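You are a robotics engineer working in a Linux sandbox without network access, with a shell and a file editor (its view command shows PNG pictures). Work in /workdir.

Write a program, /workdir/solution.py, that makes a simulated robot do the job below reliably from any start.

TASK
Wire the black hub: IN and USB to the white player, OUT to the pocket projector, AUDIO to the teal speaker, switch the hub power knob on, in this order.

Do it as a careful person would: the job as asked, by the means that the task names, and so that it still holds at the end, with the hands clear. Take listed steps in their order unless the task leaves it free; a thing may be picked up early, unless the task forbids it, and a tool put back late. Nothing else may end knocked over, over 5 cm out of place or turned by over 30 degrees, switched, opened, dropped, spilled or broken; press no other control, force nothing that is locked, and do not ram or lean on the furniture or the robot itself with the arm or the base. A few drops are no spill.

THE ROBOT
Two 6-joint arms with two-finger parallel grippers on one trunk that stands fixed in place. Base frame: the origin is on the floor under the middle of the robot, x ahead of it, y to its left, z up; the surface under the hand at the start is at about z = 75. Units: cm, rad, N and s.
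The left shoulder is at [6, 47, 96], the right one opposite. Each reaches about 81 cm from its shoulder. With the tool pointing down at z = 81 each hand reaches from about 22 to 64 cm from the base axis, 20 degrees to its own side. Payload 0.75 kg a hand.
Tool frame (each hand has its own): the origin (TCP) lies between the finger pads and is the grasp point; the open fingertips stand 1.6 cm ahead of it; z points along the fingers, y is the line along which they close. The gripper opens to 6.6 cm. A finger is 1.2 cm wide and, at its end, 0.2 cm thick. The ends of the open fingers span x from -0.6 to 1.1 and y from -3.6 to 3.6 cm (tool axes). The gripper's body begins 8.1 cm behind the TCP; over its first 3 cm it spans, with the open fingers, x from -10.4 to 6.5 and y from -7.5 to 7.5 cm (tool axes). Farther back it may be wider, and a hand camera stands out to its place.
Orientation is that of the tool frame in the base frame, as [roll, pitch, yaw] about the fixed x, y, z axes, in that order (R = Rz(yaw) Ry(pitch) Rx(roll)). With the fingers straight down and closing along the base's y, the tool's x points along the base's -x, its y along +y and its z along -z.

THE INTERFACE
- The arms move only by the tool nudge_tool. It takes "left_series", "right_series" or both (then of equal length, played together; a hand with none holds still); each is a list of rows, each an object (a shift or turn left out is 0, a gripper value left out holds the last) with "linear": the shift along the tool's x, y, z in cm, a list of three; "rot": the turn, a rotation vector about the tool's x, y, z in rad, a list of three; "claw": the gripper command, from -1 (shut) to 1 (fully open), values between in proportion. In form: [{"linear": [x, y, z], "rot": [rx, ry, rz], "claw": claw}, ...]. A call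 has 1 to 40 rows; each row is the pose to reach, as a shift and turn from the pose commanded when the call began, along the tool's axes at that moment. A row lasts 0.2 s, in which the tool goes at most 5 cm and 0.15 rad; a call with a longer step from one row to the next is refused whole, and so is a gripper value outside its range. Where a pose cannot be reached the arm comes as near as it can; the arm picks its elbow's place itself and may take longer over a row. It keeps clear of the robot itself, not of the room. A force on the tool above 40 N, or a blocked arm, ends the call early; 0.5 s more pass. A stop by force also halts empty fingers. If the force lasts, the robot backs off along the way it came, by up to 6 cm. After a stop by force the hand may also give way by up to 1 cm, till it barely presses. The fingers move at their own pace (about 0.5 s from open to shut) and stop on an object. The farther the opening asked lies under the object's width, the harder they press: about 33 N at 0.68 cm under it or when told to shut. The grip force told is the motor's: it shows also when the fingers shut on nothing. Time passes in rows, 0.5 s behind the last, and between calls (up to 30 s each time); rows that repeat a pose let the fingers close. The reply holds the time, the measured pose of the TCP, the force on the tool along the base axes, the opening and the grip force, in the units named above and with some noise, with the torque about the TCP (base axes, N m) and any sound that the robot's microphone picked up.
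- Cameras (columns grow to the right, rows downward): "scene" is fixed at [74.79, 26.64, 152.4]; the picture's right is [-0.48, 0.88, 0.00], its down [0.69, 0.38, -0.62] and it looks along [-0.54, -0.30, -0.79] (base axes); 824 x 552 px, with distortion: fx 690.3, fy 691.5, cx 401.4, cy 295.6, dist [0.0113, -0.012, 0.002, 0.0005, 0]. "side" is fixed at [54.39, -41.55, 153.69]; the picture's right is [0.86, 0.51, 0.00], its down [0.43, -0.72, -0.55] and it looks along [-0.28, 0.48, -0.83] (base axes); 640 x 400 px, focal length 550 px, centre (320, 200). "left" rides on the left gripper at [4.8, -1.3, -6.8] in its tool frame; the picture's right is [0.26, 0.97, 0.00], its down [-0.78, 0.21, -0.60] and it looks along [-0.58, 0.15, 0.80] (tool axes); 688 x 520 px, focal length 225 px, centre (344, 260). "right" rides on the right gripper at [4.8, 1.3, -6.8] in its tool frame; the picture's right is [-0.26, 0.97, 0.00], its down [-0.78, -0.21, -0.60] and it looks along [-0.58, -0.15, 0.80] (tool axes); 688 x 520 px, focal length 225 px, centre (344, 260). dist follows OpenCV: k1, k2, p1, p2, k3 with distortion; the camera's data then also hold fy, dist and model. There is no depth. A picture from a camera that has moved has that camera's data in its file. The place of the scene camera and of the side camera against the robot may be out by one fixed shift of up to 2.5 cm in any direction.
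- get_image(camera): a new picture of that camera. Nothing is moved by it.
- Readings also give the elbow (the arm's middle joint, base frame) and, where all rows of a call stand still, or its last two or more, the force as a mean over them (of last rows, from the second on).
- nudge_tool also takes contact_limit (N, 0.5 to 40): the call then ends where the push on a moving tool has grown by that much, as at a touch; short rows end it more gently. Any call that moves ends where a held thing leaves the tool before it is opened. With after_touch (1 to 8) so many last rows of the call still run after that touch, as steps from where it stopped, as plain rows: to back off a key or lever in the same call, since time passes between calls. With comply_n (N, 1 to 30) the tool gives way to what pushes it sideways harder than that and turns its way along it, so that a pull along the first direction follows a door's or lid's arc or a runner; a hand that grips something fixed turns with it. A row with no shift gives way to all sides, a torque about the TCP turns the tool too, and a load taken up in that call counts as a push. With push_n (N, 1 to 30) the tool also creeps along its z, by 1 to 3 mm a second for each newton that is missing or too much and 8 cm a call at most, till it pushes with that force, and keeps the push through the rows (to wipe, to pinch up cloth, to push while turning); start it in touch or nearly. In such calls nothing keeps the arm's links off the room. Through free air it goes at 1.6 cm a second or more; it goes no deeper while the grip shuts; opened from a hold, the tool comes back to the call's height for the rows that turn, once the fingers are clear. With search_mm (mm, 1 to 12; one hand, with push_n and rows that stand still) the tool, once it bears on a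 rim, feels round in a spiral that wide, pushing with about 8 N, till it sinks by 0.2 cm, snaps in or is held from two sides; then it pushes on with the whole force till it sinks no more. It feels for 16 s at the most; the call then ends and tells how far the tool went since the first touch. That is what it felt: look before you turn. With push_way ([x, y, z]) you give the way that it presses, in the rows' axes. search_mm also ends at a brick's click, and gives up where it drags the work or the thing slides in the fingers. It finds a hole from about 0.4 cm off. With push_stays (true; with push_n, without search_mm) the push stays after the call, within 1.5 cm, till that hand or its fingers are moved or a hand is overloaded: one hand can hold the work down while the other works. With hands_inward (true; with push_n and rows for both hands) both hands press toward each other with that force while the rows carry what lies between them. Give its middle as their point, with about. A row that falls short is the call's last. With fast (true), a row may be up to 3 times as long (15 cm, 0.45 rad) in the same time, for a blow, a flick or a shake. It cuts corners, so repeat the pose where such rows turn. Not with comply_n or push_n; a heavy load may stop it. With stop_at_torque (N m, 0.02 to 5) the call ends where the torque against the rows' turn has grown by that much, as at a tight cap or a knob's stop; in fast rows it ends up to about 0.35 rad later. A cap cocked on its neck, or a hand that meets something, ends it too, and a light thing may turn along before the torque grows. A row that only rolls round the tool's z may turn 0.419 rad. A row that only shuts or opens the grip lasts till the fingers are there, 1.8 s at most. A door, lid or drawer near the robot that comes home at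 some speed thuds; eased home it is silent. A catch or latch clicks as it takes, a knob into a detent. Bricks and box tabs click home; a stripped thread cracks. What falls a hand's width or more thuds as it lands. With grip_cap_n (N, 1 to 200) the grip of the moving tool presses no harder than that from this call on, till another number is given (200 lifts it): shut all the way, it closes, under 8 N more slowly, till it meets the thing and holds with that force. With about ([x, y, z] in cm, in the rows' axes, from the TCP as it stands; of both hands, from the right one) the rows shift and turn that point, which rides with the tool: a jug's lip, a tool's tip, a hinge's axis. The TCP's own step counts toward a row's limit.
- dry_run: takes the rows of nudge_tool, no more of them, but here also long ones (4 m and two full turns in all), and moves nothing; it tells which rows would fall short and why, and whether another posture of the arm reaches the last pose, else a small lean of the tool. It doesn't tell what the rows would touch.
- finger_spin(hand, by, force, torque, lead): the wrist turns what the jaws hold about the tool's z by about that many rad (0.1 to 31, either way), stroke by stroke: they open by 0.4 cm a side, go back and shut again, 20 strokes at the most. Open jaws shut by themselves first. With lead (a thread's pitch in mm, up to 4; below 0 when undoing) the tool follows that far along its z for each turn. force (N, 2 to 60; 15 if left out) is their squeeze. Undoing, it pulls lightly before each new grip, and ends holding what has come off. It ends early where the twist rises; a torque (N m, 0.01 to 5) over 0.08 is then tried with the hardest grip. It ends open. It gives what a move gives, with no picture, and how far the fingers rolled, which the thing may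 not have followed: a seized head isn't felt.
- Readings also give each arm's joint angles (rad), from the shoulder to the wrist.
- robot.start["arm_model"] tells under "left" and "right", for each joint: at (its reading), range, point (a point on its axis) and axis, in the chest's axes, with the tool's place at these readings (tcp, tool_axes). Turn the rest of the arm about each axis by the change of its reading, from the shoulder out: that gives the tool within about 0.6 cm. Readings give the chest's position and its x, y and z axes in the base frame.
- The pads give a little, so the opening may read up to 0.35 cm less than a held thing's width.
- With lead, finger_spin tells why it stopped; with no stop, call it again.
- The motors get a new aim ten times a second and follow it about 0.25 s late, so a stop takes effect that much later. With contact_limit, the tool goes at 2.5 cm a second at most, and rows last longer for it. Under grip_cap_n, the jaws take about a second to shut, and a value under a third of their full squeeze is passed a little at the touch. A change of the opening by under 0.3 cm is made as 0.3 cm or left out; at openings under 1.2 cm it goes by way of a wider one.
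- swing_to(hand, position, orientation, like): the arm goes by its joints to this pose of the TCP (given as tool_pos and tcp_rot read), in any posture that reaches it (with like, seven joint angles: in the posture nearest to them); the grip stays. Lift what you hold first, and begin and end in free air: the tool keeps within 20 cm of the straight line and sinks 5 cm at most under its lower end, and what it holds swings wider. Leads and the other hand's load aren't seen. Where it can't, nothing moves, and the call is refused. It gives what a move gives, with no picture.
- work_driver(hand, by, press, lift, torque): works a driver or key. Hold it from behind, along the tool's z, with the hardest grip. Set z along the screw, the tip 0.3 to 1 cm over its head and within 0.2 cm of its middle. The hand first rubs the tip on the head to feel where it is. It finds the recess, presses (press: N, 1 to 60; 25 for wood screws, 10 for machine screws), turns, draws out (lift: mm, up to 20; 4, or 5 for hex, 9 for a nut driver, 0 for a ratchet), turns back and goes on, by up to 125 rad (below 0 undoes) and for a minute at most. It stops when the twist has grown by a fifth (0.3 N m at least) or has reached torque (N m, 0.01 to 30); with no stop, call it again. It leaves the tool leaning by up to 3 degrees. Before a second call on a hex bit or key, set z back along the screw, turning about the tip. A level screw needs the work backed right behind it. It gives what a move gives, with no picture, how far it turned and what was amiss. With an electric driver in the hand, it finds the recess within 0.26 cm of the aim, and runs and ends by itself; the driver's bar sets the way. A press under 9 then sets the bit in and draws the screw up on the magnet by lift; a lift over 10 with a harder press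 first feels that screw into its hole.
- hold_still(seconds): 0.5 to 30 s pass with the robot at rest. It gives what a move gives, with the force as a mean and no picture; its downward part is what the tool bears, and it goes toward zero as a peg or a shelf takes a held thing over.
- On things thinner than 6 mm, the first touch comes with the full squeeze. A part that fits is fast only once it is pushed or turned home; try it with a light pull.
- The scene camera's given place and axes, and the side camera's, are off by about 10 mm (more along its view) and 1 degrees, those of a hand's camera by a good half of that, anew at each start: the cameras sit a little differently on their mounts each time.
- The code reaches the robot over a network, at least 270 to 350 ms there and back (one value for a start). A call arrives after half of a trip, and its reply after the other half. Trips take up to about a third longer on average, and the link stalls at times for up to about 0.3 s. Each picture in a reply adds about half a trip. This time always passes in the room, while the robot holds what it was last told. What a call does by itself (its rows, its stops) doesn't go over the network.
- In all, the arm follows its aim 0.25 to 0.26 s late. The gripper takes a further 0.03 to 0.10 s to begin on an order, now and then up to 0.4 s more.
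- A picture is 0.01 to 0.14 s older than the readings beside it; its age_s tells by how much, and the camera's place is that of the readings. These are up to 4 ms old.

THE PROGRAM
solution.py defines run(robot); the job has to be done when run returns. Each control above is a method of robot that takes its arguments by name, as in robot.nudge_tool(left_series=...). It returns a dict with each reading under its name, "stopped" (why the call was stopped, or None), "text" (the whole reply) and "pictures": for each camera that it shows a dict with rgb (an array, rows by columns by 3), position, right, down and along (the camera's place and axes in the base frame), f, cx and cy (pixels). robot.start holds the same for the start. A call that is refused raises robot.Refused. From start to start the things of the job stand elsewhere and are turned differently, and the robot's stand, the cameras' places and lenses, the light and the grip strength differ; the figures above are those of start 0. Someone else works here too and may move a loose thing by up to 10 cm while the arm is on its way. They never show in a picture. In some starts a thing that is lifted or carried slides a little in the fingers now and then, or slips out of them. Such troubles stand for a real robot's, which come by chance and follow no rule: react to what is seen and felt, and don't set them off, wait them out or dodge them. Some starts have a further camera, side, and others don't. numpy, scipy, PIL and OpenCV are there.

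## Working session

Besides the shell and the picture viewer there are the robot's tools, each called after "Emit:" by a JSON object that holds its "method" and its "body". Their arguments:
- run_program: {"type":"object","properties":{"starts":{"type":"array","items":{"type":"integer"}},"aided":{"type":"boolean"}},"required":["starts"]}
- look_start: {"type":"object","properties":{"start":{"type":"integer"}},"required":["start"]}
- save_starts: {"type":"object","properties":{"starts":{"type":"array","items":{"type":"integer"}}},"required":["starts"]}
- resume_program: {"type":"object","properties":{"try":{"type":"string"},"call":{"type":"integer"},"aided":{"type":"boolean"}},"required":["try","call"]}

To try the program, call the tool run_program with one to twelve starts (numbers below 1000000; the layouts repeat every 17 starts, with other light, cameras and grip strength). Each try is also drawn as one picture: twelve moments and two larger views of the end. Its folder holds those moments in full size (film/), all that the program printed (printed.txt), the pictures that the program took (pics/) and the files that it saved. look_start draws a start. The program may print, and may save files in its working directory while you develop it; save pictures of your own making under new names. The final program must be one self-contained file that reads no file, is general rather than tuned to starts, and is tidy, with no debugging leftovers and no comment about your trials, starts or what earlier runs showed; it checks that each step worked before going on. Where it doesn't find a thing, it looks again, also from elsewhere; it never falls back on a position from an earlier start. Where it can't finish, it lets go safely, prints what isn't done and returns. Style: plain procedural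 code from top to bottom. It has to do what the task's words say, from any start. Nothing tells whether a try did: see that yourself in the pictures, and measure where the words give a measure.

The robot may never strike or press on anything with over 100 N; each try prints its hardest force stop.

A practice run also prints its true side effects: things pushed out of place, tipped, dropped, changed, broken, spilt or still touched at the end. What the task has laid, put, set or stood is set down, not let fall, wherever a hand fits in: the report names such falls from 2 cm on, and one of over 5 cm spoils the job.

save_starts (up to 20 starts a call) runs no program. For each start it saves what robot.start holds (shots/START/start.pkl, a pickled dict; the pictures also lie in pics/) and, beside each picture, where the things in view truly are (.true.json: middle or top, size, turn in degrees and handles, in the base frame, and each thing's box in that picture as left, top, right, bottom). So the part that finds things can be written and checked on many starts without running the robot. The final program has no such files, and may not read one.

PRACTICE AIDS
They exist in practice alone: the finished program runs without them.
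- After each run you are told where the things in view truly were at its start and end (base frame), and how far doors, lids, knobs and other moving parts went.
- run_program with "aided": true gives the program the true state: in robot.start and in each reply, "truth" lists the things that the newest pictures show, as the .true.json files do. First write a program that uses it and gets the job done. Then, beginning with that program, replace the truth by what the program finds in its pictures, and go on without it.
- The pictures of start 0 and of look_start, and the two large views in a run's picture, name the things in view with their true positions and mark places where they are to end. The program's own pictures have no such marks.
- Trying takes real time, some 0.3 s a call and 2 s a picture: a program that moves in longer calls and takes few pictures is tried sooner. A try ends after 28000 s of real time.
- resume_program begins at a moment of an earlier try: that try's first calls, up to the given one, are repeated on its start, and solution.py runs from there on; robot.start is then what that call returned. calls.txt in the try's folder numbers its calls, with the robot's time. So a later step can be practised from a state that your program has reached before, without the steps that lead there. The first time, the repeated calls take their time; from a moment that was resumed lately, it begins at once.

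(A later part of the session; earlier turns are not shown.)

View /workdir/v/a.png

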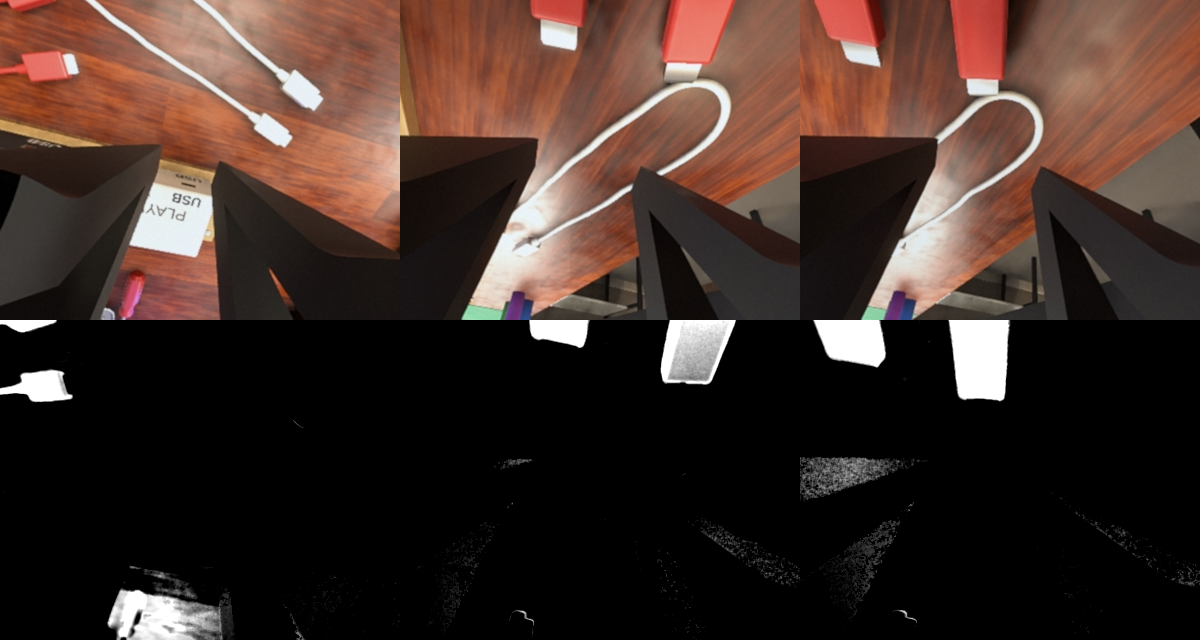

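```bash
cd /workdir && ls && cat mk.sh && wc -l src/* && cat src/a_head.py src/b_arm.py
```

```text
D.pkl
M.pkl
M2.pkl
__pycache__
am.py
ba.py
base.py
ds.py
geo.py
init_e.pkl
keep_v1.py
kin.py
mk.sh
mk2.py
mont.py
pics
pv.py
runs
shots
show.py
solution.py
src
start0
t10.py
t11.py
t12.py
t13.py
t14.py
t2.py
t3.py
t4.py
t5.py
t6.py
t7.py
t8.py
t9.py
t_stiff.py
tab.py
v
vis.py
#!/bin/bash
cd /workdir/src; cat a_head.py b_arm.py c_board.py d_survey.py e_plugs.py f_job.py $X dev.py > ../solution.py
if [ -n "$1" ]; then echo "RESUME = '$(ls /workdir/runs/$1)'" >> ../solution.py; fi
python3 -m py_compile ../solution.py
   62 src/a_head.py
  236 src/b_arm.py
  228 src/c_board.py
   39 src/d_survey.py
   60 src/dev.py
  244 src/e_plugs.py
  401 src/f_job.py
   24 src/x0.py
   64 src/x1.py
   35 src/x2.py
   18 src/x3.py
   34 src/x4.py
   25 src/x5.py
   12 src/x6.py
 1482 total
"""Wire the hub to the player, the projector and the speaker, then switch it on.

All places are in the board frame (cm): x = 0 is the devices' socket face and x runs into
them, y = 0 is the hub's middle and y runs to the left, z = 0 is the table top.
"""
from types import SimpleNamespace

import cv2
import numpy as np
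from scipy.spatial.transform import Rotation

HANDS = ("left", "right")
SIDE = {"left": 1, "right": -1}
OTHER = {"left": "right", "right": "left"}
X, Y, Z = np.eye(3)
TABLE_HEIGHT = 75.0
FULL_OPENING = 6.6

# Sockets: printed word, y, letter height, ink (1 light, -1 dark), height of the device.
SOCKETS = {
    "hub USB": ("USB", 7.5, 0.95, 1, 6.2),
    "hub IN": ("IN", 2.5, 0.95, 1, 6.2),
    "hub OUT": ("OUT", -2.5, 0.95, 1, 6.2),
    "hub AUDIO": ("AUDIO", -7.5, 0.88, 1, 6.2),
    "player USB": ("USB", 21.7, 0.95, -1, 6.2),
    "player VIDEO": ("VIDEO", 16.3, 0.9, -1, 6.2),
    "projector VIDEO": ("VIDEO", -17.5, 0.9, -1, 6.2),
    "speaker AUDIO": ("AUDIO", -30.53, 0.88, 1, 6.8),
}
SOCKET_Z = 4.6

S = SimpleNamespace()


class Trouble(Exception):
    """A step that could not be done."""


class Miss(Trouble):
    """An attempt that failed and may be made again."""


def turn(vector):
    return cv2.Rodrigues(np.asarray(vector, float))[0]


def turn_of(matrix):
    return Rotation.from_matrix(matrix).as_rotvec()


def norm(vector):
    return float(np.linalg.norm(vector))


def wrap(angle):
    return (angle + np.pi) % (2 * np.pi) - np.pi


def tool_axes(heading=0.0, tilt=0.0, lean=0.0):
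    """Fingers down, tilted ahead along the heading, the wrist leaning to its right."""
    return turn(heading * Z) @ turn(lean * X) @ turn(-tilt * Y) @ np.diag([-1.0, 1.0, -1.0])


# ---------------------------------------------------------------- arms

JOINTS = [0, 1, 3, 4, 5, 6]
# How far each joint stays behind its command when it rises, and when it falls (rad).
LAG_UP = np.array([3.0, 8.0, 10.0, 1.5, 2.0, 3.0]) / 1000
LAG_DOWN = np.array([-2.5, -19.0, -4.0, -2.0, -6.0, -3.0]) / 1000
SLACK = np.array([0.6, 0.5, 0.8, 2.0, 2.0, 4.0]) / 1000
STIFFNESS = np.array([63.0, 210.0, 220.0, 60.0, 110.0, 11.0])
WAIST_TORQUE = 6.9
REACH = 59.2


def read_pose(reply, hand):
    return (np.array(reply[hand + "_tool_pos"], float),
            Rotation.from_euler("xyz", reply[hand + "_tcp_rot"]).as_matrix())


def load_arm(start, hand):
    model = start["arm_model"][hand]
    chest, axes = np.array(start["chest position"]), np.array(start["chest axes"]).T
    spin = np.array(model["axis"])[JOINTS] @ axes.T
    p, R = read_pose(start, hand)
    picture = start["pictures"][hand]
    return SimpleNamespace(
        at=np.array(model["at"])[JOINTS], range=np.array(model["range"])[JOINTS],
        points=chest + np.array(model["point"])[JOINTS] @ axes.T,
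        axes=spin / np.linalg.norm(spin, axis=1)[:, None], tcp=p, tool=R,
        eye=R.T @ (picture["position"] - p), eye_axes=R.T @ picture_axes(picture),
        q=np.array(model["at"])[JOINTS], command=(p, R), lost=False,
        opening=start[hand + "_opening"], force=np.zeros(3))


def picture_axes(picture):
    return Rotation.from_matrix(np.array([picture[k] for k in ("right", "down", "along")]).T).as_matrix()


def forward(hand, q):
    """Tool pose, joint points and joint axes in the base frame."""
    arm = S.arm[hand]
    R, shift, points, axes = np.eye(3), np.zeros(3), [], []
    for point, axis, angle in zip(arm.points, arm.axes, q - arm.at):
        points.append(R @ point + shift)
        axes.append(R @ axis)
        R = R @ turn(axis * angle)
        shift = points[-1] - R @ point
    return R @ arm.tcp + shift, R @ arm.tool, np.array(points), np.array(axes)


def jacobian(point, points, axes):
    return np.vstack([np.cross(axes, point - points).T, axes.T])


def inverse(hand, p, R, q):
    """Joint angles near q for a base frame pose; None where there are none."""
    for _ in range(40):
        now_p, now_R, points, axes = forward(hand, q)
        step = np.linalg.solve(jacobian(now_p, points, axes), np.r_[p - now_p, turn_of(R @ now_R.T)])
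        size = np.abs(step).max()
        q = q + step * min(1.0, 0.35 / max(size, 1e-9))
        if size < 1e-4:
            return q
    return None


def errors_of(hand):
    """This arm's joint offsets and camera mount errors, as calibrated so far."""
    first = 4 + 12 * HANDS.index(hand)
    return S.fit[first:first + 6], S.fit[first + 6:first + 9], S.fit[first + 9:first + 12]


def to_board(p, R):
    back = turn(-S.fit[3] * Z)
    return back @ (p - S.fit[:3]), back @ R


def to_base(p, R):
    ahead = turn(S.fit[3] * Z)
    return ahead @ np.asarray(p, float) + S.fit[:3], ahead @ R


def tool_pose(hand, q=None):
    """Where the tool truly is, in the board frame."""
    q = S.arm[hand].q if q is None else q
    return to_board(*forward(hand, q + errors_of(hand)[0])[:2])


def joints_for(hand, p, R, near):
    offsets = errors_of(hand)[0]
    q = inverse(hand, *to_base(p, R), near + offsets)
    if q is None:
        raise Trouble(f"the {hand} hand does not reach {np.round(p, 1)}")
    return q - offsets


def stretch(hand, p, R):
    """Distance from the shoulder to the wrist at this tool pose."""
    arm = S.arm[hand]
    p, R = to_base(p, R)
    return norm(p + R @ arm.tool.T @ (arm.points[4] - arm.tcp) - arm.points[1])


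def within_reach(hand, p, R, limit):
    """The pose, drawn toward the shoulder as far as the arm's length asks."""
    p = np.asarray(p, float)
    shoulder = to_board(S.arm[hand].points[1], R)[0]
    for _ in range(4):
        way = (shoulder - p) * [1, 1, 0]
        p = p + way / norm(way) * max(0, stretch(hand, p, R) - limit)
    return p, R


def reaches(hand, p, R):
    """Whether the arm gets to this pose from its usual posture, with room in every joint."""
    if stretch(hand, p, R) > REACH:
        return False
    arm = S.arm[hand]
    q, (p0, R0) = arm.at, tool_pose(hand, arm.at)
    for share in (0.25, 0.5, 0.75, 1):
        pose = within_reach(hand, p0 + (p - p0) * share, turn(turn_of(R @ R0.T) * share) @ R0, REACH)
        q = inverse(hand, *to_base(*pose), q)
        if q is None:
            return False
    q = q - errors_of(hand)[0]
    return bool((q > arm.range[:, 0] + 0.12).all() and (q < arm.range[:, 1] - 0.12).all() and q[4] > 0.25)


def take_readings(reply):
    for hand in HANDS:
        arm = S.arm[hand]
        angles = np.array(reply[hand + "_joint angles"])[JOINTS]
        q = inverse(hand, *read_pose(reply, hand), angles)
        arm.q = angles if q is None else q
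        arm.opening = reply[hand + "_opening"]
        force = reply.get(hand + "_mean force", reply[hand + "_force"])
        arm.force = turn(-S.fit[3] * Z) @ force
    S.reply = reply
    S.snapped = S.snapped or "snap" in reply["text"]


def send(hand, aims, opening=None, **options):
    """Play joint aims as rows; True if the call ran to its end."""
    arm = S.arm[hand]
    for first in range(0, len(aims), 40):
        p0, R0 = arm.command
        rows = []
        for q in aims[first:first + 40]:
            p, R = forward(hand, q)[:2]
            rows.append({"linear": (R0.T @ (p - p0)).tolist(), "rot": turn_of(R0.T @ R).tolist()})
        if opening is not None:
            rows[0]["claw"] = float(np.clip(2 * opening / FULL_OPENING - 1, -1, 1))
        take_readings(S.robot.nudge_tool(**{hand + "_series": rows}, **options))
        arm.command = p, R
        if S.reply["stopped"]:
            arm.command, arm.lost = forward(hand, arm.q)[:2], True
            return False
    return True


def commanded_joints(hand):
    arm = S.arm[hand]
    q = inverse(hand, *arm.command, arm.q)
    return arm.q if q is None else q


def aims_along(hand, poses, step):
    """Joint aims that lead the tool straight through the poses in spite of friction."""
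    arm = S.arm[hand]
    (p0, R0), path = tool_pose(hand), [arm.q]
    for p, R in poses:
        shift, spin = np.asarray(p, float) - p0, turn_of(R @ R0.T)
        count = int(np.ceil(max(norm(shift) / step, norm(spin) / 0.1, 1e-6)))
        for k in range(1, count + 1):
            pose = within_reach(hand, p0 + shift * k / count, turn(spin * k / count) @ R0, REACH + 0.6)
            path.append(joints_for(hand, *pose, path[-1]))
        p0, R0 = np.asarray(p, float), R
    lag, aims, anchor = commanded_joints(hand) - arm.q, [], arm.q
    for before, q in zip(path, path[1:]):
        going = np.abs(q - anchor) > SLACK
        wanted = np.where(going, np.where(q > anchor, LAG_UP, LAG_DOWN), lag)
        anchor = np.where(going, q, anchor)
        if not aims or np.abs(wanted - lag).max() > 0.012:
            aims.append((before + (q - before) * (0.5 if aims else 0.0)) + lag + 0.7 * (wanted - lag))
        lag = wanted
        aims.append(q + lag)
    return aims, path


def move(hand, poses, step=3.0, opening=None, rest=0, **options):
    aims, _ = aims_along(hand, poses, step)
    return send(hand, aims + aims[-1:] * rest, opening, **options)


def glide(hand, p, R, way, distances):
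    """Close in on the pose along one direction, steering out the drift; returns the aim's correction."""
    correction = np.zeros(3)
    for k, distance in enumerate(distances):
        target = p - way * distance
        aims, _ = aims_along(hand, [(target + correction, R)], 1.0)
        if not send(hand, aims[:-1] + [creeping_aim(hand, target + correction, R, way)]):
            raise Miss(f"the {hand} hand was stopped")
        error = tool_pose(hand)[0] - target
        correction = np.clip(correction - (0.6 if k else 0.4) * error, -0.8, 0.8)
        note('glide', distance, error, correction)
    return correction


def creeping_aim(hand, p, R, way, force=0.0, point=None):
    """Joint aims for a pose reached along this way, pushing along it at that point."""
    q = joints_for(hand, p, R, S.arm[hand].q)
    rising = np.clip((joints_for(hand, p + 0.1 * way, R, q) - q) / 0.001, -1, 1)
    _, _, points, axes = forward(hand, q + errors_of(hand)[0])
    levers = jacobian(to_base(p if point is None else point, R)[0], points, axes)[:3].T @ turn(S.fit[3] * Z) / 100
    torque = levers @ way * force
    # What the first joint cannot give is made up by leaning the push toward the arm's own line.
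    excess = torque[0] - np.clip(torque[0], -WAIST_TORQUE, WAIST_TORQUE)
    if excess:
        torque -= levers[:, 1] * excess / levers[0, 1]
    return q + (LAG_UP + LAG_DOWN + (LAG_UP - LAG_DOWN) * rising) / 2 + torque / STIFFNESS


def regain(hand):
    """After a stop the commanded pose is not known; in free air, command a known one."""
    arm = S.arm[hand]
    if arm.lost:
        p, R = forward(hand, arm.q)[:2]
        take_readings(S.robot.swing_to(hand=hand, position=p.tolist(), like=S.reply[hand + "_joint angles"],
                                       orientation=Rotation.from_matrix(R).as_euler("xyz").tolist()))
        arm.command, arm.lost = (p, R), False
        note('regained', 1000 * (commanded_joints(hand) - arm.q))


def grip(hand, opening, **options):
    send(hand, [commanded_joints(hand)], opening, **options)
    return S.arm[hand].opening
```

```bash
cd /workdir && cat src/c_board.py src/d_survey.py
```

```text
# ---------------------------------------------------------------- the board's lettering

def arc(x, y, rx, ry, first, last):
    return [(x + rx * np.cos(a), y + ry * np.sin(a)) for a in np.radians(np.linspace(first, last, 13))]


# Bold letters, 100 units high: advance and pen strokes.
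GLYPHS = {
    "A": (105, [[(11, -9), (50, 98), (55, 98), (94, -9)], [(28, 33), (77, 33)]]),
    "B": (105, [[(20, -9), (20, 109)], [(20, 92)] + arc(60, 72, 22, 20, 90, -90) + [(20, 52)],
                arc(62, 30, 26, 22, 90, -90) + [(20, 8)]]),
    "D": (105, [[(20, -9), (20, 109)], [(20, 92)] + arc(50, 50, 38, 42, 90, -90) + [(20, 8)]]),
    "E": (97, [[(20, -9), (20, 109)], [(20, 92), (80, 92)], [(20, 51), (76, 51)], [(20, 8), (83, 8)]]),
    "F": (89, [[(20, -9), (20, 109)], [(20, 92), (76, 92)], [(20, 48), (74, 48)]]),
    "I": (40, [[(20, -9), (20, 109)]]),
    "N": (105, [[(19, -9), (19, 109)], [(86, -9), (86, 109)], [(22, 100), (83, 0)]]),
    "O": (113, [arc(56.5, 50, 40, 43, 0, 180) + arc(56.5, 50, 40, 43, 180, 360)]),
    "S": (97, [arc(48, 73, 30, 20, 15, 250) + arc(49, 28, 32, 21, 70, -168)]),
    "T": (89, [[(10, 92), (79, 92)], [(44.5, 92), (44.5, -9)]]),
    "U": (105, [[(19, 109)] + arc(52.5, 39, 33.5, 32, 180, 360) + [(86, 109)]]),
    "V": (97, [[(9, 109), (46, 3), (51, 3), (88, 109)]]),
}
MARGIN = 45


def make_label(word, middle, down, height, ink):
    """A printed word: its bitmap, the boxes round its letters and where its pixels lie."""
    width = sum(GLYPHS[letter][0] for letter in word) + 2 * MARGIN
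    bitmap, x, letters = np.zeros((100 + 2 * MARGIN, width), np.uint8), MARGIN, []
    for letter in word:
        advance, strokes = GLYPHS[letter]
        for stroke in strokes:
            line = [((x + u - 0.5) * 8, (MARGIN + 99.5 - v) * 8) for u, v in stroke]
            cv2.polylines(bitmap, [np.int32(line)], False, 255, 17, cv2.LINE_AA, 3)
        if letter != "I":
            letters.append((x - 12, x + advance + 12))
        x += advance
    bitmap[:MARGIN - 1] = bitmap[MARGIN + 101:] = 0
    axes = np.array([-Y, down]) * height / 100
    return SimpleNamespace(
        bitmap=cv2.GaussianBlur(np.float32(bitmap) * ink, (0, 0), 2), letters=letters,
        word=[(MARGIN - 20, width - MARGIN + 20)], axes=axes, facing=np.cross(down, -Y),
        corner=np.array(middle) - (np.array(bitmap.shape[::-1]) - 1) / 2 @ axes)


def make_labels():
    labels = [make_label("OFF", (6.665, 3.057, 6.2), -X, 0.923, 1),
              make_label("ON", (6.675, -2.716, 6.2), -X, 0.94, 1)]
    for word, y, height, ink, top in SOCKETS.values():
        labels.append(make_label(word, (0, y + 0.007, SOCKET_Z - 2), -Z, height, ink))
        narrow = 0.977 if word in ("USB", "OUT") else 1
        labels.append(make_label(word, (0.86, y + 0.01, top), -X, height * narrow, ink))
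    return labels


def project(camera, points):
    local = (np.asarray(points, float) - camera.p) @ camera.R
    return local[..., :2] / np.maximum(local[..., 2:], 1e-3) * camera.f + camera.centre


def shifted(camera, change):
    return SimpleNamespace(**{**vars(camera), "p": camera.p + change[:3], "R": turn(change[3:]) @ camera.R})


def best_match(grey, template, mask, corner, reach):
    """Score and sub-pixel shift of the masked template near its expected corner."""
    size, count = np.array(template.shape[::-1]), float(mask.sum())
    low, high = np.maximum(corner - reach, 0), np.minimum(corner + size + reach, grey.shape[::-1])
    if count < 45 or (high - low < size + 3).any():
        return 0, None
    window = grey[low[1]:high[1], low[0]:high[0]]
    window = window - window.mean()
    template = (template - (template * mask).sum() / count) * mask
    total = cv2.matchTemplate(window, mask, cv2.TM_CCORR)
    spread = cv2.matchTemplate(window * window, mask, cv2.TM_CCORR) - total ** 2 / count
    score = cv2.matchTemplate(window, template / (norm(template) + 1e-9), cv2.TM_CCORR)
    score /= np.sqrt(np.maximum(spread, 0) + 4 * count)
    _, best, _, (i, j) = cv2.minMaxLoc(score)
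    if not (0 < i < score.shape[1] - 1 and 0 < j < score.shape[0] - 1):
        return 0, None
    z = score[j - 1:j + 2, i - 1:i + 2].astype(float)
    slope = np.array([z[1, 2] - z[1, 0], z[2, 1] - z[0, 1]]) / 2
    twist = (z[2, 2] + z[0, 0] - z[0, 2] - z[2, 0]) / 4
    bend = np.array([[z[1, 2] + z[1, 0] - 2 * z[1, 1], twist], [twist, z[2, 1] + z[0, 1] - 2 * z[1, 1]]])
    if np.linalg.det(bend) < 1e-5:
        return 0, None
    return best, low - corner + [i, j] + np.clip(-np.linalg.solve(bend, slope), -1, 1)


def match_lettering(grey, camera, reach, whole_words, least):
    """Pairs of a point on the board and the pixel where its word or letter is seen, best first."""
    found = []
    for label in S.labels:
        rows, columns = label.bitmap.shape
        outline = np.float32([(0, 0), (columns - 1, 0), (columns - 1, rows - 1), (0, rows - 1)])
        points = label.corner + outline @ label.axes
        sight, pixels = camera.p - points.mean(0), project(camera, points)
        low, high = np.floor(pixels.min(0)).astype(int) - 3, np.ceil(pixels.max(0)).astype(int) + 4
        if (sight @ label.facing < 0.15 * norm(sight) or (high - low).max() > 400
                or ((points - camera.p) @ camera.R[:, 2]).min() < 2
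                or (high < 0).any() or (low > grey.shape[::-1]).any()):
            continue
        warp = cv2.getPerspectiveTransform(outline, np.float32((pixels - low) * 3 + 1))
        drawn = cv2.warpPerspective(label.bitmap, warp, tuple((high - low) * 3))
        drawn = cv2.GaussianBlur(drawn, (0, 0), 2.2)[1::3, 1::3]
        for left, right in label.word if whole_words else label.letters:
            top, bottom = MARGIN - 25, MARGIN + 125
            box = label.corner + np.array([(left, top), (right, top), (right, bottom), (left, bottom)]) @ label.axes
            quad = project(camera, box)
            a, b = np.floor(quad.min(0)).astype(int), np.ceil(quad.max(0)).astype(int) + 1
            template = drawn[a[1] - low[1]:b[1] - low[1], a[0] - low[0]:b[0] - low[0]]
            mask = cv2.fillConvexPoly(np.zeros(template.shape, np.float32), np.int32((quad - a) * 8), 1, 8, 3)
            score, shift = best_match(grey, template, mask, a, reach)
            if score > least:
                found.append((score, box.mean(0), project(camera, box.mean(0)) + shift))
    found.sort(key=lambda match: -match[0])
    return np.array([match[1] for match in found]), np.array([match[2] for match in found])


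def pixel_jacobian(camera, points):
    """How the points' pixels change with the camera's shift and turn."""
    sight = points - camera.p
    local = sight @ camera.R
    rates = np.zeros((len(points), 2, 3))
    rates[:, 0, 0] = rates[:, 1, 1] = camera.f / local[:, 2]
    rates[:, :, 2] = -camera.f * local[:, :2] / local[:, 2:] ** 2
    rates = rates @ camera.R.T
    return np.concatenate([-rates, np.cross(rates, sight[:, None])], 2)


def fit_camera(guess, trust, points, pixels, noise):
    """The camera pose that explains the matches, its information matrix and the pixel errors."""
    change = np.zeros(6)
    for k in range(10):
        camera = shifted(guess, change)
        miss, rates = pixels - project(camera, points), pixel_jacobian(camera, points)
        weight = 1 / (1 + (miss ** 2).sum(1) / (2 * noise * max(1, 2.0 ** (5 - k))) ** 2) / noise ** 2
        information = np.einsum("n,nij,nik->jk", weight, rates, rates)
        change += np.linalg.solve(information + trust, np.einsum("n,nij,ni->j", weight, rates, miss) - trust @ change)
    camera = shifted(guess, change)
    return camera, information, np.linalg.norm(pixels - project(camera, points), axis=1)


def register(rgb, guess, doubt):
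    """True camera pose from the lettering, with its information matrix; None if too little shows."""
    grey = np.float32(rgb) @ np.float32([0.3, 0.5, 0.2])
    trust = np.linalg.inv(doubt)
    spread = np.sqrt(np.diag(doubt))
    reach = int(np.clip(3 * guess.f * (spread[:3].max() / max(guess.p[2], 10) + spread[3:].max()), 5, 130))
    best = (5 if reach < 12 else 11, None, None)
    for point, pixel in list(zip(*match_lettering(grey, guess, reach, True, 0.55)))[:8]:
        camera = fit_camera(guess, trust, point[None], pixel[None], 1)[0]
        for near, words, least, noise in ((min(reach, 12), True, 0.6, 1.5), (4, True, 0.65, 0.7),
                                          (3, False, 0.75, 0.4), (2, False, 0.78, 0.2)):
            points, pixels = match_lettering(grey, camera, near, words, least)
            if not len(points):
                break
            camera, information, miss = fit_camera(guess, trust, points, pixels, noise)
        else:
            if (miss < 0.6).sum() > best[0]:
                best = (miss < 0.6).sum(), camera, information
        if best[1] is not None and (reach < 12 or best[0] > 24):
            break
    note("register", reach, best[0] if best[1] is not None else 0)
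    return best[1:]


# ---------------------------------------------------------------- calibration

# Fitted: the board's place and turn; for each arm six joint offsets and its camera's shift and turn.
ARM_DOUBT = [0.02, 0.012, 0.012, 0.07, 0.05, 0.05, 0.6, 0.6, 0.6, 0.01, 0.01, 0.01]
FIT_DOUBT = np.array([10, 10, 1.0, 0.08] + 2 * ARM_DOUBT)
PICTURE_NOISE = np.diag(np.array([0.025] * 3 + [0.0012] * 3) ** 2)


def camera_at(hand, q):
    """The hand camera's pose in the board frame, and how it depends on the fitted values."""
    arm = S.arm[hand]
    offsets, shift, spin = errors_of(hand)
    p, R, points, axes = forward(hand, q + offsets)
    eye = p + R @ (arm.eye + shift)
    rates, first = np.zeros((6, len(S.fit))), 4 + 12 * HANDS.index(hand)
    rates[:3, :3] = -np.eye(3)
    rates[:, 3] = -np.r_[np.cross(Z, eye - S.fit[:3]), Z]
    rates[:, first:first + 6] = jacobian(eye, points, axes)
    rates[:3, first + 6:first + 9] = rates[3:, first + 9:first + 12] = R
    return (*to_board(eye, R @ turn(spin) @ arm.eye_axes), np.kron(np.eye(2), turn(-S.fit[3] * Z)) @ rates)


def calibrate():
    """Fit the board's place and the arms' errors to all sightings of the lettering."""
    for _ in range(3):
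        total, pull = np.diag(FIT_DOUBT ** -2.0), (S.guess - S.fit) / FIT_DOUBT ** 2
        for hand, q, camera, weight in S.sightings:
            p, R, rates = camera_at(hand, q)
            miss = np.r_[camera.p - p, turn_of(camera.R @ R.T)]
            if len(S.sightings) > 8:
                weight = weight / max(1, np.sqrt(miss @ weight @ miss / 20))
            total += rates.T @ weight @ rates
            pull += rates.T @ weight @ miss
        S.doubt = np.linalg.inv(total)
        S.fit = S.fit + S.doubt @ pull


def look(hand, learn=True):
    """Take a picture; any lettering in it improves the calibration."""
    picture = S.robot.get_image(camera=hand)["pictures"][hand]
    arm = S.arm[hand]
    R = picture_axes(picture) @ arm.eye_axes.T
    q = inverse(hand, picture["position"] - R @ arm.eye, R, arm.q)
    arm.q = arm.q if q is None else q
    p, R, rates = camera_at(hand, arm.q)
    view = SimpleNamespace(p=p, R=R, f=picture["f"], centre=np.array([picture["cx"], picture["cy"]]),
                           shades=cv2.GaussianBlur(np.float32(picture["rgb"]), (0, 0), 0.55), maps={}, leads=None,
                           hand=hand, q=arm.q, opening=arm.opening)
    seen, information = register(picture["rgb"], view, rates @ S.doubt @ rates.T + 16 * PICTURE_NOISE)
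    view.true = seen
    if seen is not None:
        note("off", seen.p - p, np.degrees(turn_of(seen.R @ R.T)))
    if seen is not None and learn:
        weight = information @ np.linalg.inv(np.eye(6) + PICTURE_NOISE @ information)
        S.sightings.append((hand, arm.q, SimpleNamespace(p=seen.p, R=seen.R), weight))
        calibrate()
        view.p, view.R, _ = camera_at(hand, arm.q)
    keep(view)
    return view



# ---------------------------------------------------------------- survey

def look_at(hand, target, distance, R, opening=None):
    """A picture with the target in the open part of the view, short of the fingertips."""
    p = np.asarray(target, float) - R @ (S.arm[hand].eye + distance * np.array([-0.12, 0, 1]))
    move(hand, [within_reach(hand, p, R, REACH - 1)], opening=opening)
    return look(hand)


def park(hand):
    """Up and to the hand's own side, clear of the work and of the other arm."""
    p, R = tool_pose(hand)
    move(hand, [((p[0], p[1], max(p[2], 16)), R), to_board(np.array([24, 36 * SIDE[hand], 100.0]), tool_axes())])


def find_board(hand):
    """Look over the table from one place after another till the lettering shows."""
    for x, y in ((48, 6), (46, 18), (38, 6), (46, -4), (56, 14), (38, 26)):
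        if not S.sightings:
            S.guess[:2] = S.fit[:2] = x, (y - 4) * SIDE[hand]
        look_at(hand, to_board(np.array([x, y * SIDE[hand], 80.0]), np.eye(3))[0], 28, tool_axes(0, 0.3), 2.0)
        if any(sighting[0] == hand for sighting in S.sightings):
            return
    raise Trouble(f"the {hand} hand's camera does not find the hub")


def survey(hand):
    """Views of the lettering from varied postures calibrate this arm and its camera."""
    find_board(hand)
    side = SIDE[hand]
    for y, distance, heading, tilt, lean in ((9, 21, 0, 0.45, 0), (10, 18, -0.8, 0.3, 0), (7, 17, 0.7, 0.35, -0.1),
                                             (14, 18, 0, 0, -0.4), (16, 16, 0, 0.6, 0.3), (6, 15, -0.3, 0.55, 0),
                                             (19, 16, 0.1, 0.1, 0)):
        look_at(hand, (1, y * side, 5.5), distance, tool_axes(heading * side, tilt, lean * side))
    note('fit', hand, len(S.sightings), S.fit[:4], np.degrees(errors_of(hand)[0]), errors_of(hand)[1], np.degrees(errors_of(hand)[2]))
    if sum(sighting[0] == hand for sighting in S.sightings) < 4:
        raise Trouble(f"the {hand} hand's camera sees too little of the lettering")
```

```bash
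cd /workdir && cat src/e_plugs.py
```

```text
# ---------------------------------------------------------------- finding plugs

# A plug's own frame: the origin is the middle of its body's front face, x runs along the nose.
LEADS = {
    "red": SimpleNamespace(width=2.0, height=1.2, nose=0.9, flat=True, sockets=("hub IN", "player VIDEO")),
    "white": SimpleNamespace(width=1.7, height=1.1, nose=0.9, flat=True, sockets=("hub USB", "player USB")),
    "blue": SimpleNamespace(width=2.0, height=1.2, nose=0.9, flat=True, sockets=("hub OUT", "projector VIDEO")),
    "green": SimpleNamespace(width=1.2, height=1.2, nose=1.4, flat=False, sockets=("hub AUDIO", "speaker AUDIO")),
}
BODY = 3.4
# The mounting board, the row of devices and the knob, as lowest and highest corners.
FIXTURES = np.array([[(-1.1, -35.6, 0), (9, 25.6, 1.6)], [(0, -25, 0), (7.5, 24.6, 6.2)],
                     [(0, -34.6, 0), (7.5, -25, 6.8)], [(3.9, -1.2, 0), (6.4, 1.2, 7.8)]])
CELL = 0.15
GRID = np.stack(np.meshgrid(np.arange(-32, 6, CELL), np.arange(-46, 52, CELL), [0], indexing="ij"), -1)[:, :, 0]
# How far a fit may shift a plug along its own axes (cm) and turn it about them (rad).
LYING = (0.5, 0.5, 0.03, 0.015, 0.015, 0.2)
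ANYHOW = (0.7, 0.7, 0.7, 0.4, 0.4, 0.3)


def socket_at(name):
    return np.array([0, SOCKETS[name][1], SOCKET_Z])


def seated_box(name):
    return socket_at(name) - (4.4, 1.0, 0.6), socket_at(name) + (0, 1.0, 0.6)


def heading_of(R):
    return float(np.arctan2(R[1, 0], R[0, 0]))


def middle_of(plug):
    return plug.p - plug.R[:, 0] * BODY / 2


def clearest(plugs):
    return max(plugs, key=lambda plug: plug.support)


def box_corners(low, high):
    return np.array([(x, y, z) for x in (low[0], high[0]) for y in (low[1], high[1]) for z in (low[2], high[2])])


def rings(*sections):
    angles = np.linspace(0, 2 * np.pi, 32, endpoint=False)
    return np.array([(x, radius * np.cos(a), radius * np.sin(a)) for x, radius in sections for a in angles])


def plug_shape(colour):
    """Convex point sets: the body, the strain relief and the start of the cord."""
    lead, edge, bloom = LEADS[colour], 0.21, 0.01
    if lead.flat:
        half = np.array([0, lead.width, lead.height]) / 2 - edge + bloom
        ball = rings(*[(edge * np.cos(a), edge * np.sin(a)) for a in np.linspace(0, np.pi, 7)])[::2]
        body = (box_corners(-half - BODY * X, half)[:, None] + ball).reshape(-1, 3)
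    else:
        radius = lead.width / 2 + bloom
        body = rings((0, radius - 0.07), (-0.07, radius), (0.07 - BODY, radius), (-BODY, radius - 0.07))
    return body, rings((-BODY, 0.443), (-BODY - 1, 0.31)), rings((-BODY - 1, 0.25), (-BODY - 1.8, 0.4))


def colour_map(view, colour):
    """How much each pixel has the lead's colour, from 0 to 1."""
    r, g, b = view.shades.transpose(2, 0, 1)
    if colour == "red":
        level = (np.minimum(r - 4 * g + 3 * b, 0.8 * (r - np.maximum(g, b))) / (r + 25) - 0.08) / 0.22
    elif colour == "blue":
        level = (b - np.maximum(r, g)) / (b + 25) / 0.25
    elif colour == "green":
        level = (g - np.maximum(r, b)) / (g + 25) / 0.3
    else:
        low, high = np.minimum(np.minimum(r, g), b), np.maximum(np.maximum(r, g), b)
        level = np.minimum((low - 35) / 40, (low / (high + 1) - 0.42) / 0.25)
    return np.clip(level, 0, 1)


def loose_map(view, colour):
    """The colour map without the table's sheen, the devices and the plugs that are in."""
    level = colour_map(view, colour)
    if colour == "white":
        low, size = view.shades.min(2), int(3.2 * view.f / max(view.p[2] - 1, 5))
        sheen = cv2.morphologyEx(low, cv2.MORPH_OPEN, np.ones((size, size), np.uint8))
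        level = np.clip(np.minimum((low - np.maximum(sheen + 12, 45)) / np.clip(140 - 0.6 * sheen, 25, 60),
                                   (low / (view.shades.max(2) + 1) - 0.58) / 0.2), 0, 1)
    for box in list(FIXTURES[1:]) + [seated_box(name) for name in S.done]:
        corners = box_corners(*box)
        corners = np.linspace(corners, corners[np.arange(8) ^ 2], 12).reshape(-1, 3)
        corners = corners[(corners - view.p) @ view.R[:, 2] > 1]
        if len(corners) > 2:
            cv2.fillConvexPoly(level, cv2.convexHull(np.int32(project(view, corners))), 0)
    return level


def sample(image, pixels, outside=0.0):
    pixels = np.float32(pixels)
    return cv2.remap(image, pixels[..., 0], pixels[..., 1], cv2.INTER_LINEAR, borderValue=outside)


def clutter(views, points):
    """The share of these points at which all the pictures show some lead."""
    for view in views:
        if view.leads is None:
            view.leads = np.max([loose_map(view, colour) for colour in LEADS], 0)
    return float(np.min([sample(view.leads, project(view, points[None])) for view in views], 0).mean())


def plug_outline(view, colour, p, R):
    """Points of the plug that lie on its outline in the picture, and the outward normals there."""
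    parts = [part @ R.T + p for part in S.shapes[colour]]
    parts = [part[cv2.convexHull(np.float32(project(view, part)), returnPoints=False).ravel()] for part in parts]
    hulls = [project(view, part) for part in parts]
    sides = [np.roll(hull, -1, 0) - hull for hull in hulls]
    lengths = [np.linalg.norm(side, axis=1) + 1e-9 for side in sides]
    normals = [side[:, ::-1] * (1, -1) / length[:, None] for side, length in zip(sides, lengths)]
    outline = []
    for k in (0, 1):
        ends = np.cumsum(lengths[k])
        along = np.linspace(0, ends[-1], int(np.clip(ends[-1] / 1.5, 8, 140)), endpoint=False)
        i = np.searchsorted(ends, along)
        share = ((ends[i] - along) / lengths[k][i])[:, None]
        points = parts[k][i] * share + np.roll(parts[k], -1, 0)[i] * (1 - share)
        pixels = project(view, points)[:, None]
        outside = np.min([((pixels - hulls[j]) * normals[j]).sum(2).max(1) for j in (1 - k, 2)], 0)
        outline.append(np.hstack([points, normals[k][i]])[outside > 1])
    return np.hsplit(np.vstack(outline), [3])


def edge_offsets(view, coloured, pixels, normals, reach):
    """How far out along each normal the plug ends, and how clear that edge is."""
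    steps = np.arange(-reach - 1.5, reach + 1.6, 0.5)
    spots, steps = pixels[:, None] + steps[:, None] * normals[:, None], steps[3:-3]
    own, shade = sample(coloured, spots, 0.5), sample(view.shades, spots)
    jump = np.linalg.norm(shade[:, 2:-4] - shade[:, 4:-2], axis=2) / np.sqrt(shade[:, 3:-3].mean(2) + 15)
    strength = 0.7 * (own[:, :-6] - own[:, 6:]) + 0.6 * np.tanh(jump / 2) * np.minimum(2 * own[:, :-6], 1)
    best = np.argmax(strength * (1 - 0.4 * (steps / reach) ** 2), 1)
    peak = (jump ** 4 + 1e-6) * (np.abs(steps - steps[best, None]) < 1.1)
    offsets = peak @ steps / peak.sum(1)
    edges = pixels + offsets[:, None] * normals
    inside = ((edges > 3) & (edges < np.array(coloured.shape[::-1]) - 4)).all(1)
    return offsets, np.clip(3 * strength[np.arange(len(best)), best] - 0.9, 0, 1) * inside


def fit_plug(views, colour, p, R, doubt, reach, pivot=BODY / 2):
    """The plug's pose near (p, R) that fits its outline in the pictures, and the share that fits."""
    for view in views:
        if colour not in view.maps:
            view.maps[colour] = colour_map(view, colour)
    middle, change = p - R[:, 0] * pivot, np.zeros(6)
    trust, frame = np.diag(np.asarray(doubt, float) ** -2), np.kron(np.eye(2), R)
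    plug = SimpleNamespace(p=p, R=R, support=0.0)
    for near in (reach, reach, reach, 0.7 * reach, 0.5 * reach, 0.3 * reach, 0, 0, 0):
        near, rows = max(2, round(near)), []
        for view in views:
            if (middle_of(plug) - view.p) @ view.R[:, 2] < 4.5:
                return SimpleNamespace(p=p, R=R, support=0.0)
            points, normals = plug_outline(view, colour, plug.p, plug.R)
            rates = -np.einsum("ni,nij->nj", normals, pixel_jacobian(view, points)[..., :3])
            rows.append(np.column_stack([*edge_offsets(view, view.maps[colour], project(view, points), normals, near),
                                         rates, np.cross(points - middle - R @ change[:3], rates)]))
        rows = np.vstack(rows)
        miss, clear, rates, step = rows[:, 0], rows[:, 1], rows[:, 2:] @ frame, np.zeros(6)
        for spread in (0.6 * near, 0.4 * near, 0.25 * near):
            weight = clear / (1 + ((miss - rates @ step) / spread) ** 2) ** 2 / (0.5 * near) ** 2
            step = np.linalg.solve(rates.T * weight @ rates + trust, rates.T * weight @ miss - trust @ change)
        change += step
        plug.R = R @ turn(change[3:])
        plug.p = middle + R @ change[:3] + plug.R[:, 0] * pivot
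        plug.support = float(np.mean(clear * (np.abs(miss - rates @ step) < 0.9)))
    return plug


def fit_with_cord(views, colour, middle, R, doubt, reach):
    """A fit whose support also counts the cord, which tells the plug's rear from its nose."""
    plug, cord = fit_plug(views, colour, middle + R[:, 0] * BODY / 2, R, doubt, reach), []
    for view in views:
        line = project(view, plug.p - np.outer(BODY + np.linspace(1.4, 2.6, 6), plug.R[:, 0]))
        way, radius = line[-1] - line[0], 0.22 * view.f / norm(plug.p - view.p)
        normals = np.repeat([(1, -1), (-1, 1)], 6, 0) * way[::-1] / (norm(way) + 1e-6)
        pixels = np.tile(line, (2, 1)) + radius * normals
        cord.append(edge_offsets(view, view.maps[colour], pixels, normals, min(round(radius) + 1, 8))[1])
    plug.support *= 0.65 + 0.35 * np.mean(cord)
    plug.on_table = doubt is LYING
    return plug


def plug_stencils(colour, heading):
    """Top view weights for the body's footprint, and for the cord behind and the gap ahead."""
    lead, span = LEADS[colour], np.arange(-30, 31) * CELL
    along = span[:, None] * np.cos(heading) + span * np.sin(heading)
    across = np.abs(span * np.cos(heading) - span[:, None] * np.sin(heading))
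    half, beside = lead.width / 2, np.abs(along) < BODY / 2 - 0.2
    nose = lead.nose if colour == "white" else 0
    areas = (beside & (across < half - 0.2), beside & (across > half + 0.15) & (across < half + 0.6),
             (along < -BODY / 2 - 0.2) & (along > -BODY / 2 - 0.7) & (across > 0.6) & (across < half + 0.3),
             (along < -BODY / 2 - 0.2) & (along > -BODY / 2 - 2.2) & (across < 0.2),
             (along > BODY / 2 + nose + 0.5) & (along < BODY / 2 + nose + 1.6) & (across < 0.4))
    body, flanks, shoulders, cord, ahead = (np.float32(area / area.sum()) for area in areas)
    return 0.75 * body - 0.8 * flanks - 0.15 * shoulders, 0.25 * cord - 0.25 * ahead


def plug_near(views, colour, middle, heading):
    """The plug that the first picture shows about here: flat on the table, else propped up or on its side."""
    lead, reach = LEADS[colour], np.clip(0.4 * views[0].f / norm(middle - views[0].p), 4, 7)
    frames = [turn((heading + flip) * Z) for flip in (0, np.pi)]
    lying = clearest(fit_with_cord(views, colour, middle - R[:, 0] * back, R, LYING, reach)
                     for R in frames for back in (0, 0.55))
    if lying.support > 0.8 or len(views) == 1:
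        return lying
    ray = middle - views[0].p
    middles = middle + np.arange(0, 5, 0.2)[:, None] * ray / ray[2]
    footprint = np.array([(x, y * lead.width, 0) for x in np.linspace(-1.6, 1.6, 9) for y in (-0.45, -0.2, 0.2, 0.45)])
    cover = sample(views[1].maps[colour], project(views[1], middles[:, None] + footprint @ frames[0].T)).mean(1)
    middle = middles[cover > cover.max() - 0.04].mean(0)
    frames = [R @ turn(pitch * Y) @ turn(roll * X) for R in frames for pitch in (0, 0.45, -0.45)
              for roll in ((0, 1, -1) if lead.flat else (0,))]
    propped = clearest(fit_with_cord(views, colour, middle, R, ANYHOW, reach + 2) for R in frames)
    return propped if propped.support > lying.support + 0.1 and middle_of(propped)[2] > 0.4 else lying


def find_plugs(views, colour):
    """Loose plugs of this colour in the pictures, the clearest first."""
    lead, coloured = LEADS[colour], loose_map(views[0], colour)
    inset = 0.2 if lead.flat else 0.4
    low, middle, high = (sample(coloured, project(views[0], GRID + z * Z)) for z in (inset, 0.5, lead.height - inset))
    headings = np.radians(np.arange(0, 360, 10))
    scores = np.array([cv2.filter2D(np.minimum(low, high), -1, body) + cv2.filter2D(middle, -1, ends)
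                       for body, ends in (plug_stencils(colour, heading) for heading in headings)])
    best, plugs = scores.max(0), []
    for _ in range(4):
        i, j = np.unravel_index(best.argmax(), best.shape)
        if best[i, j] < 0.33:
            break
        plugs.append(plug_near(views, colour, GRID[i, j] + lead.height / 2 * Z, headings[scores[:, i, j].argmax()]))
        cv2.circle(best, (int(j), int(i)), int(1.6 / CELL), 0, -1)
    plugs.sort(key=lambda plug: -plug.support)
    return [plug for k, plug in enumerate(plugs) if all(apart(plug, better) for better in plugs[:k])]


def apart(plug, other):
    offset = other.R.T @ (middle_of(plug) - other.p)
    return np.hypot(offset[1], offset[2]) > 0.9 or not -BODY - 2.5 < offset[0] < 1.5
```

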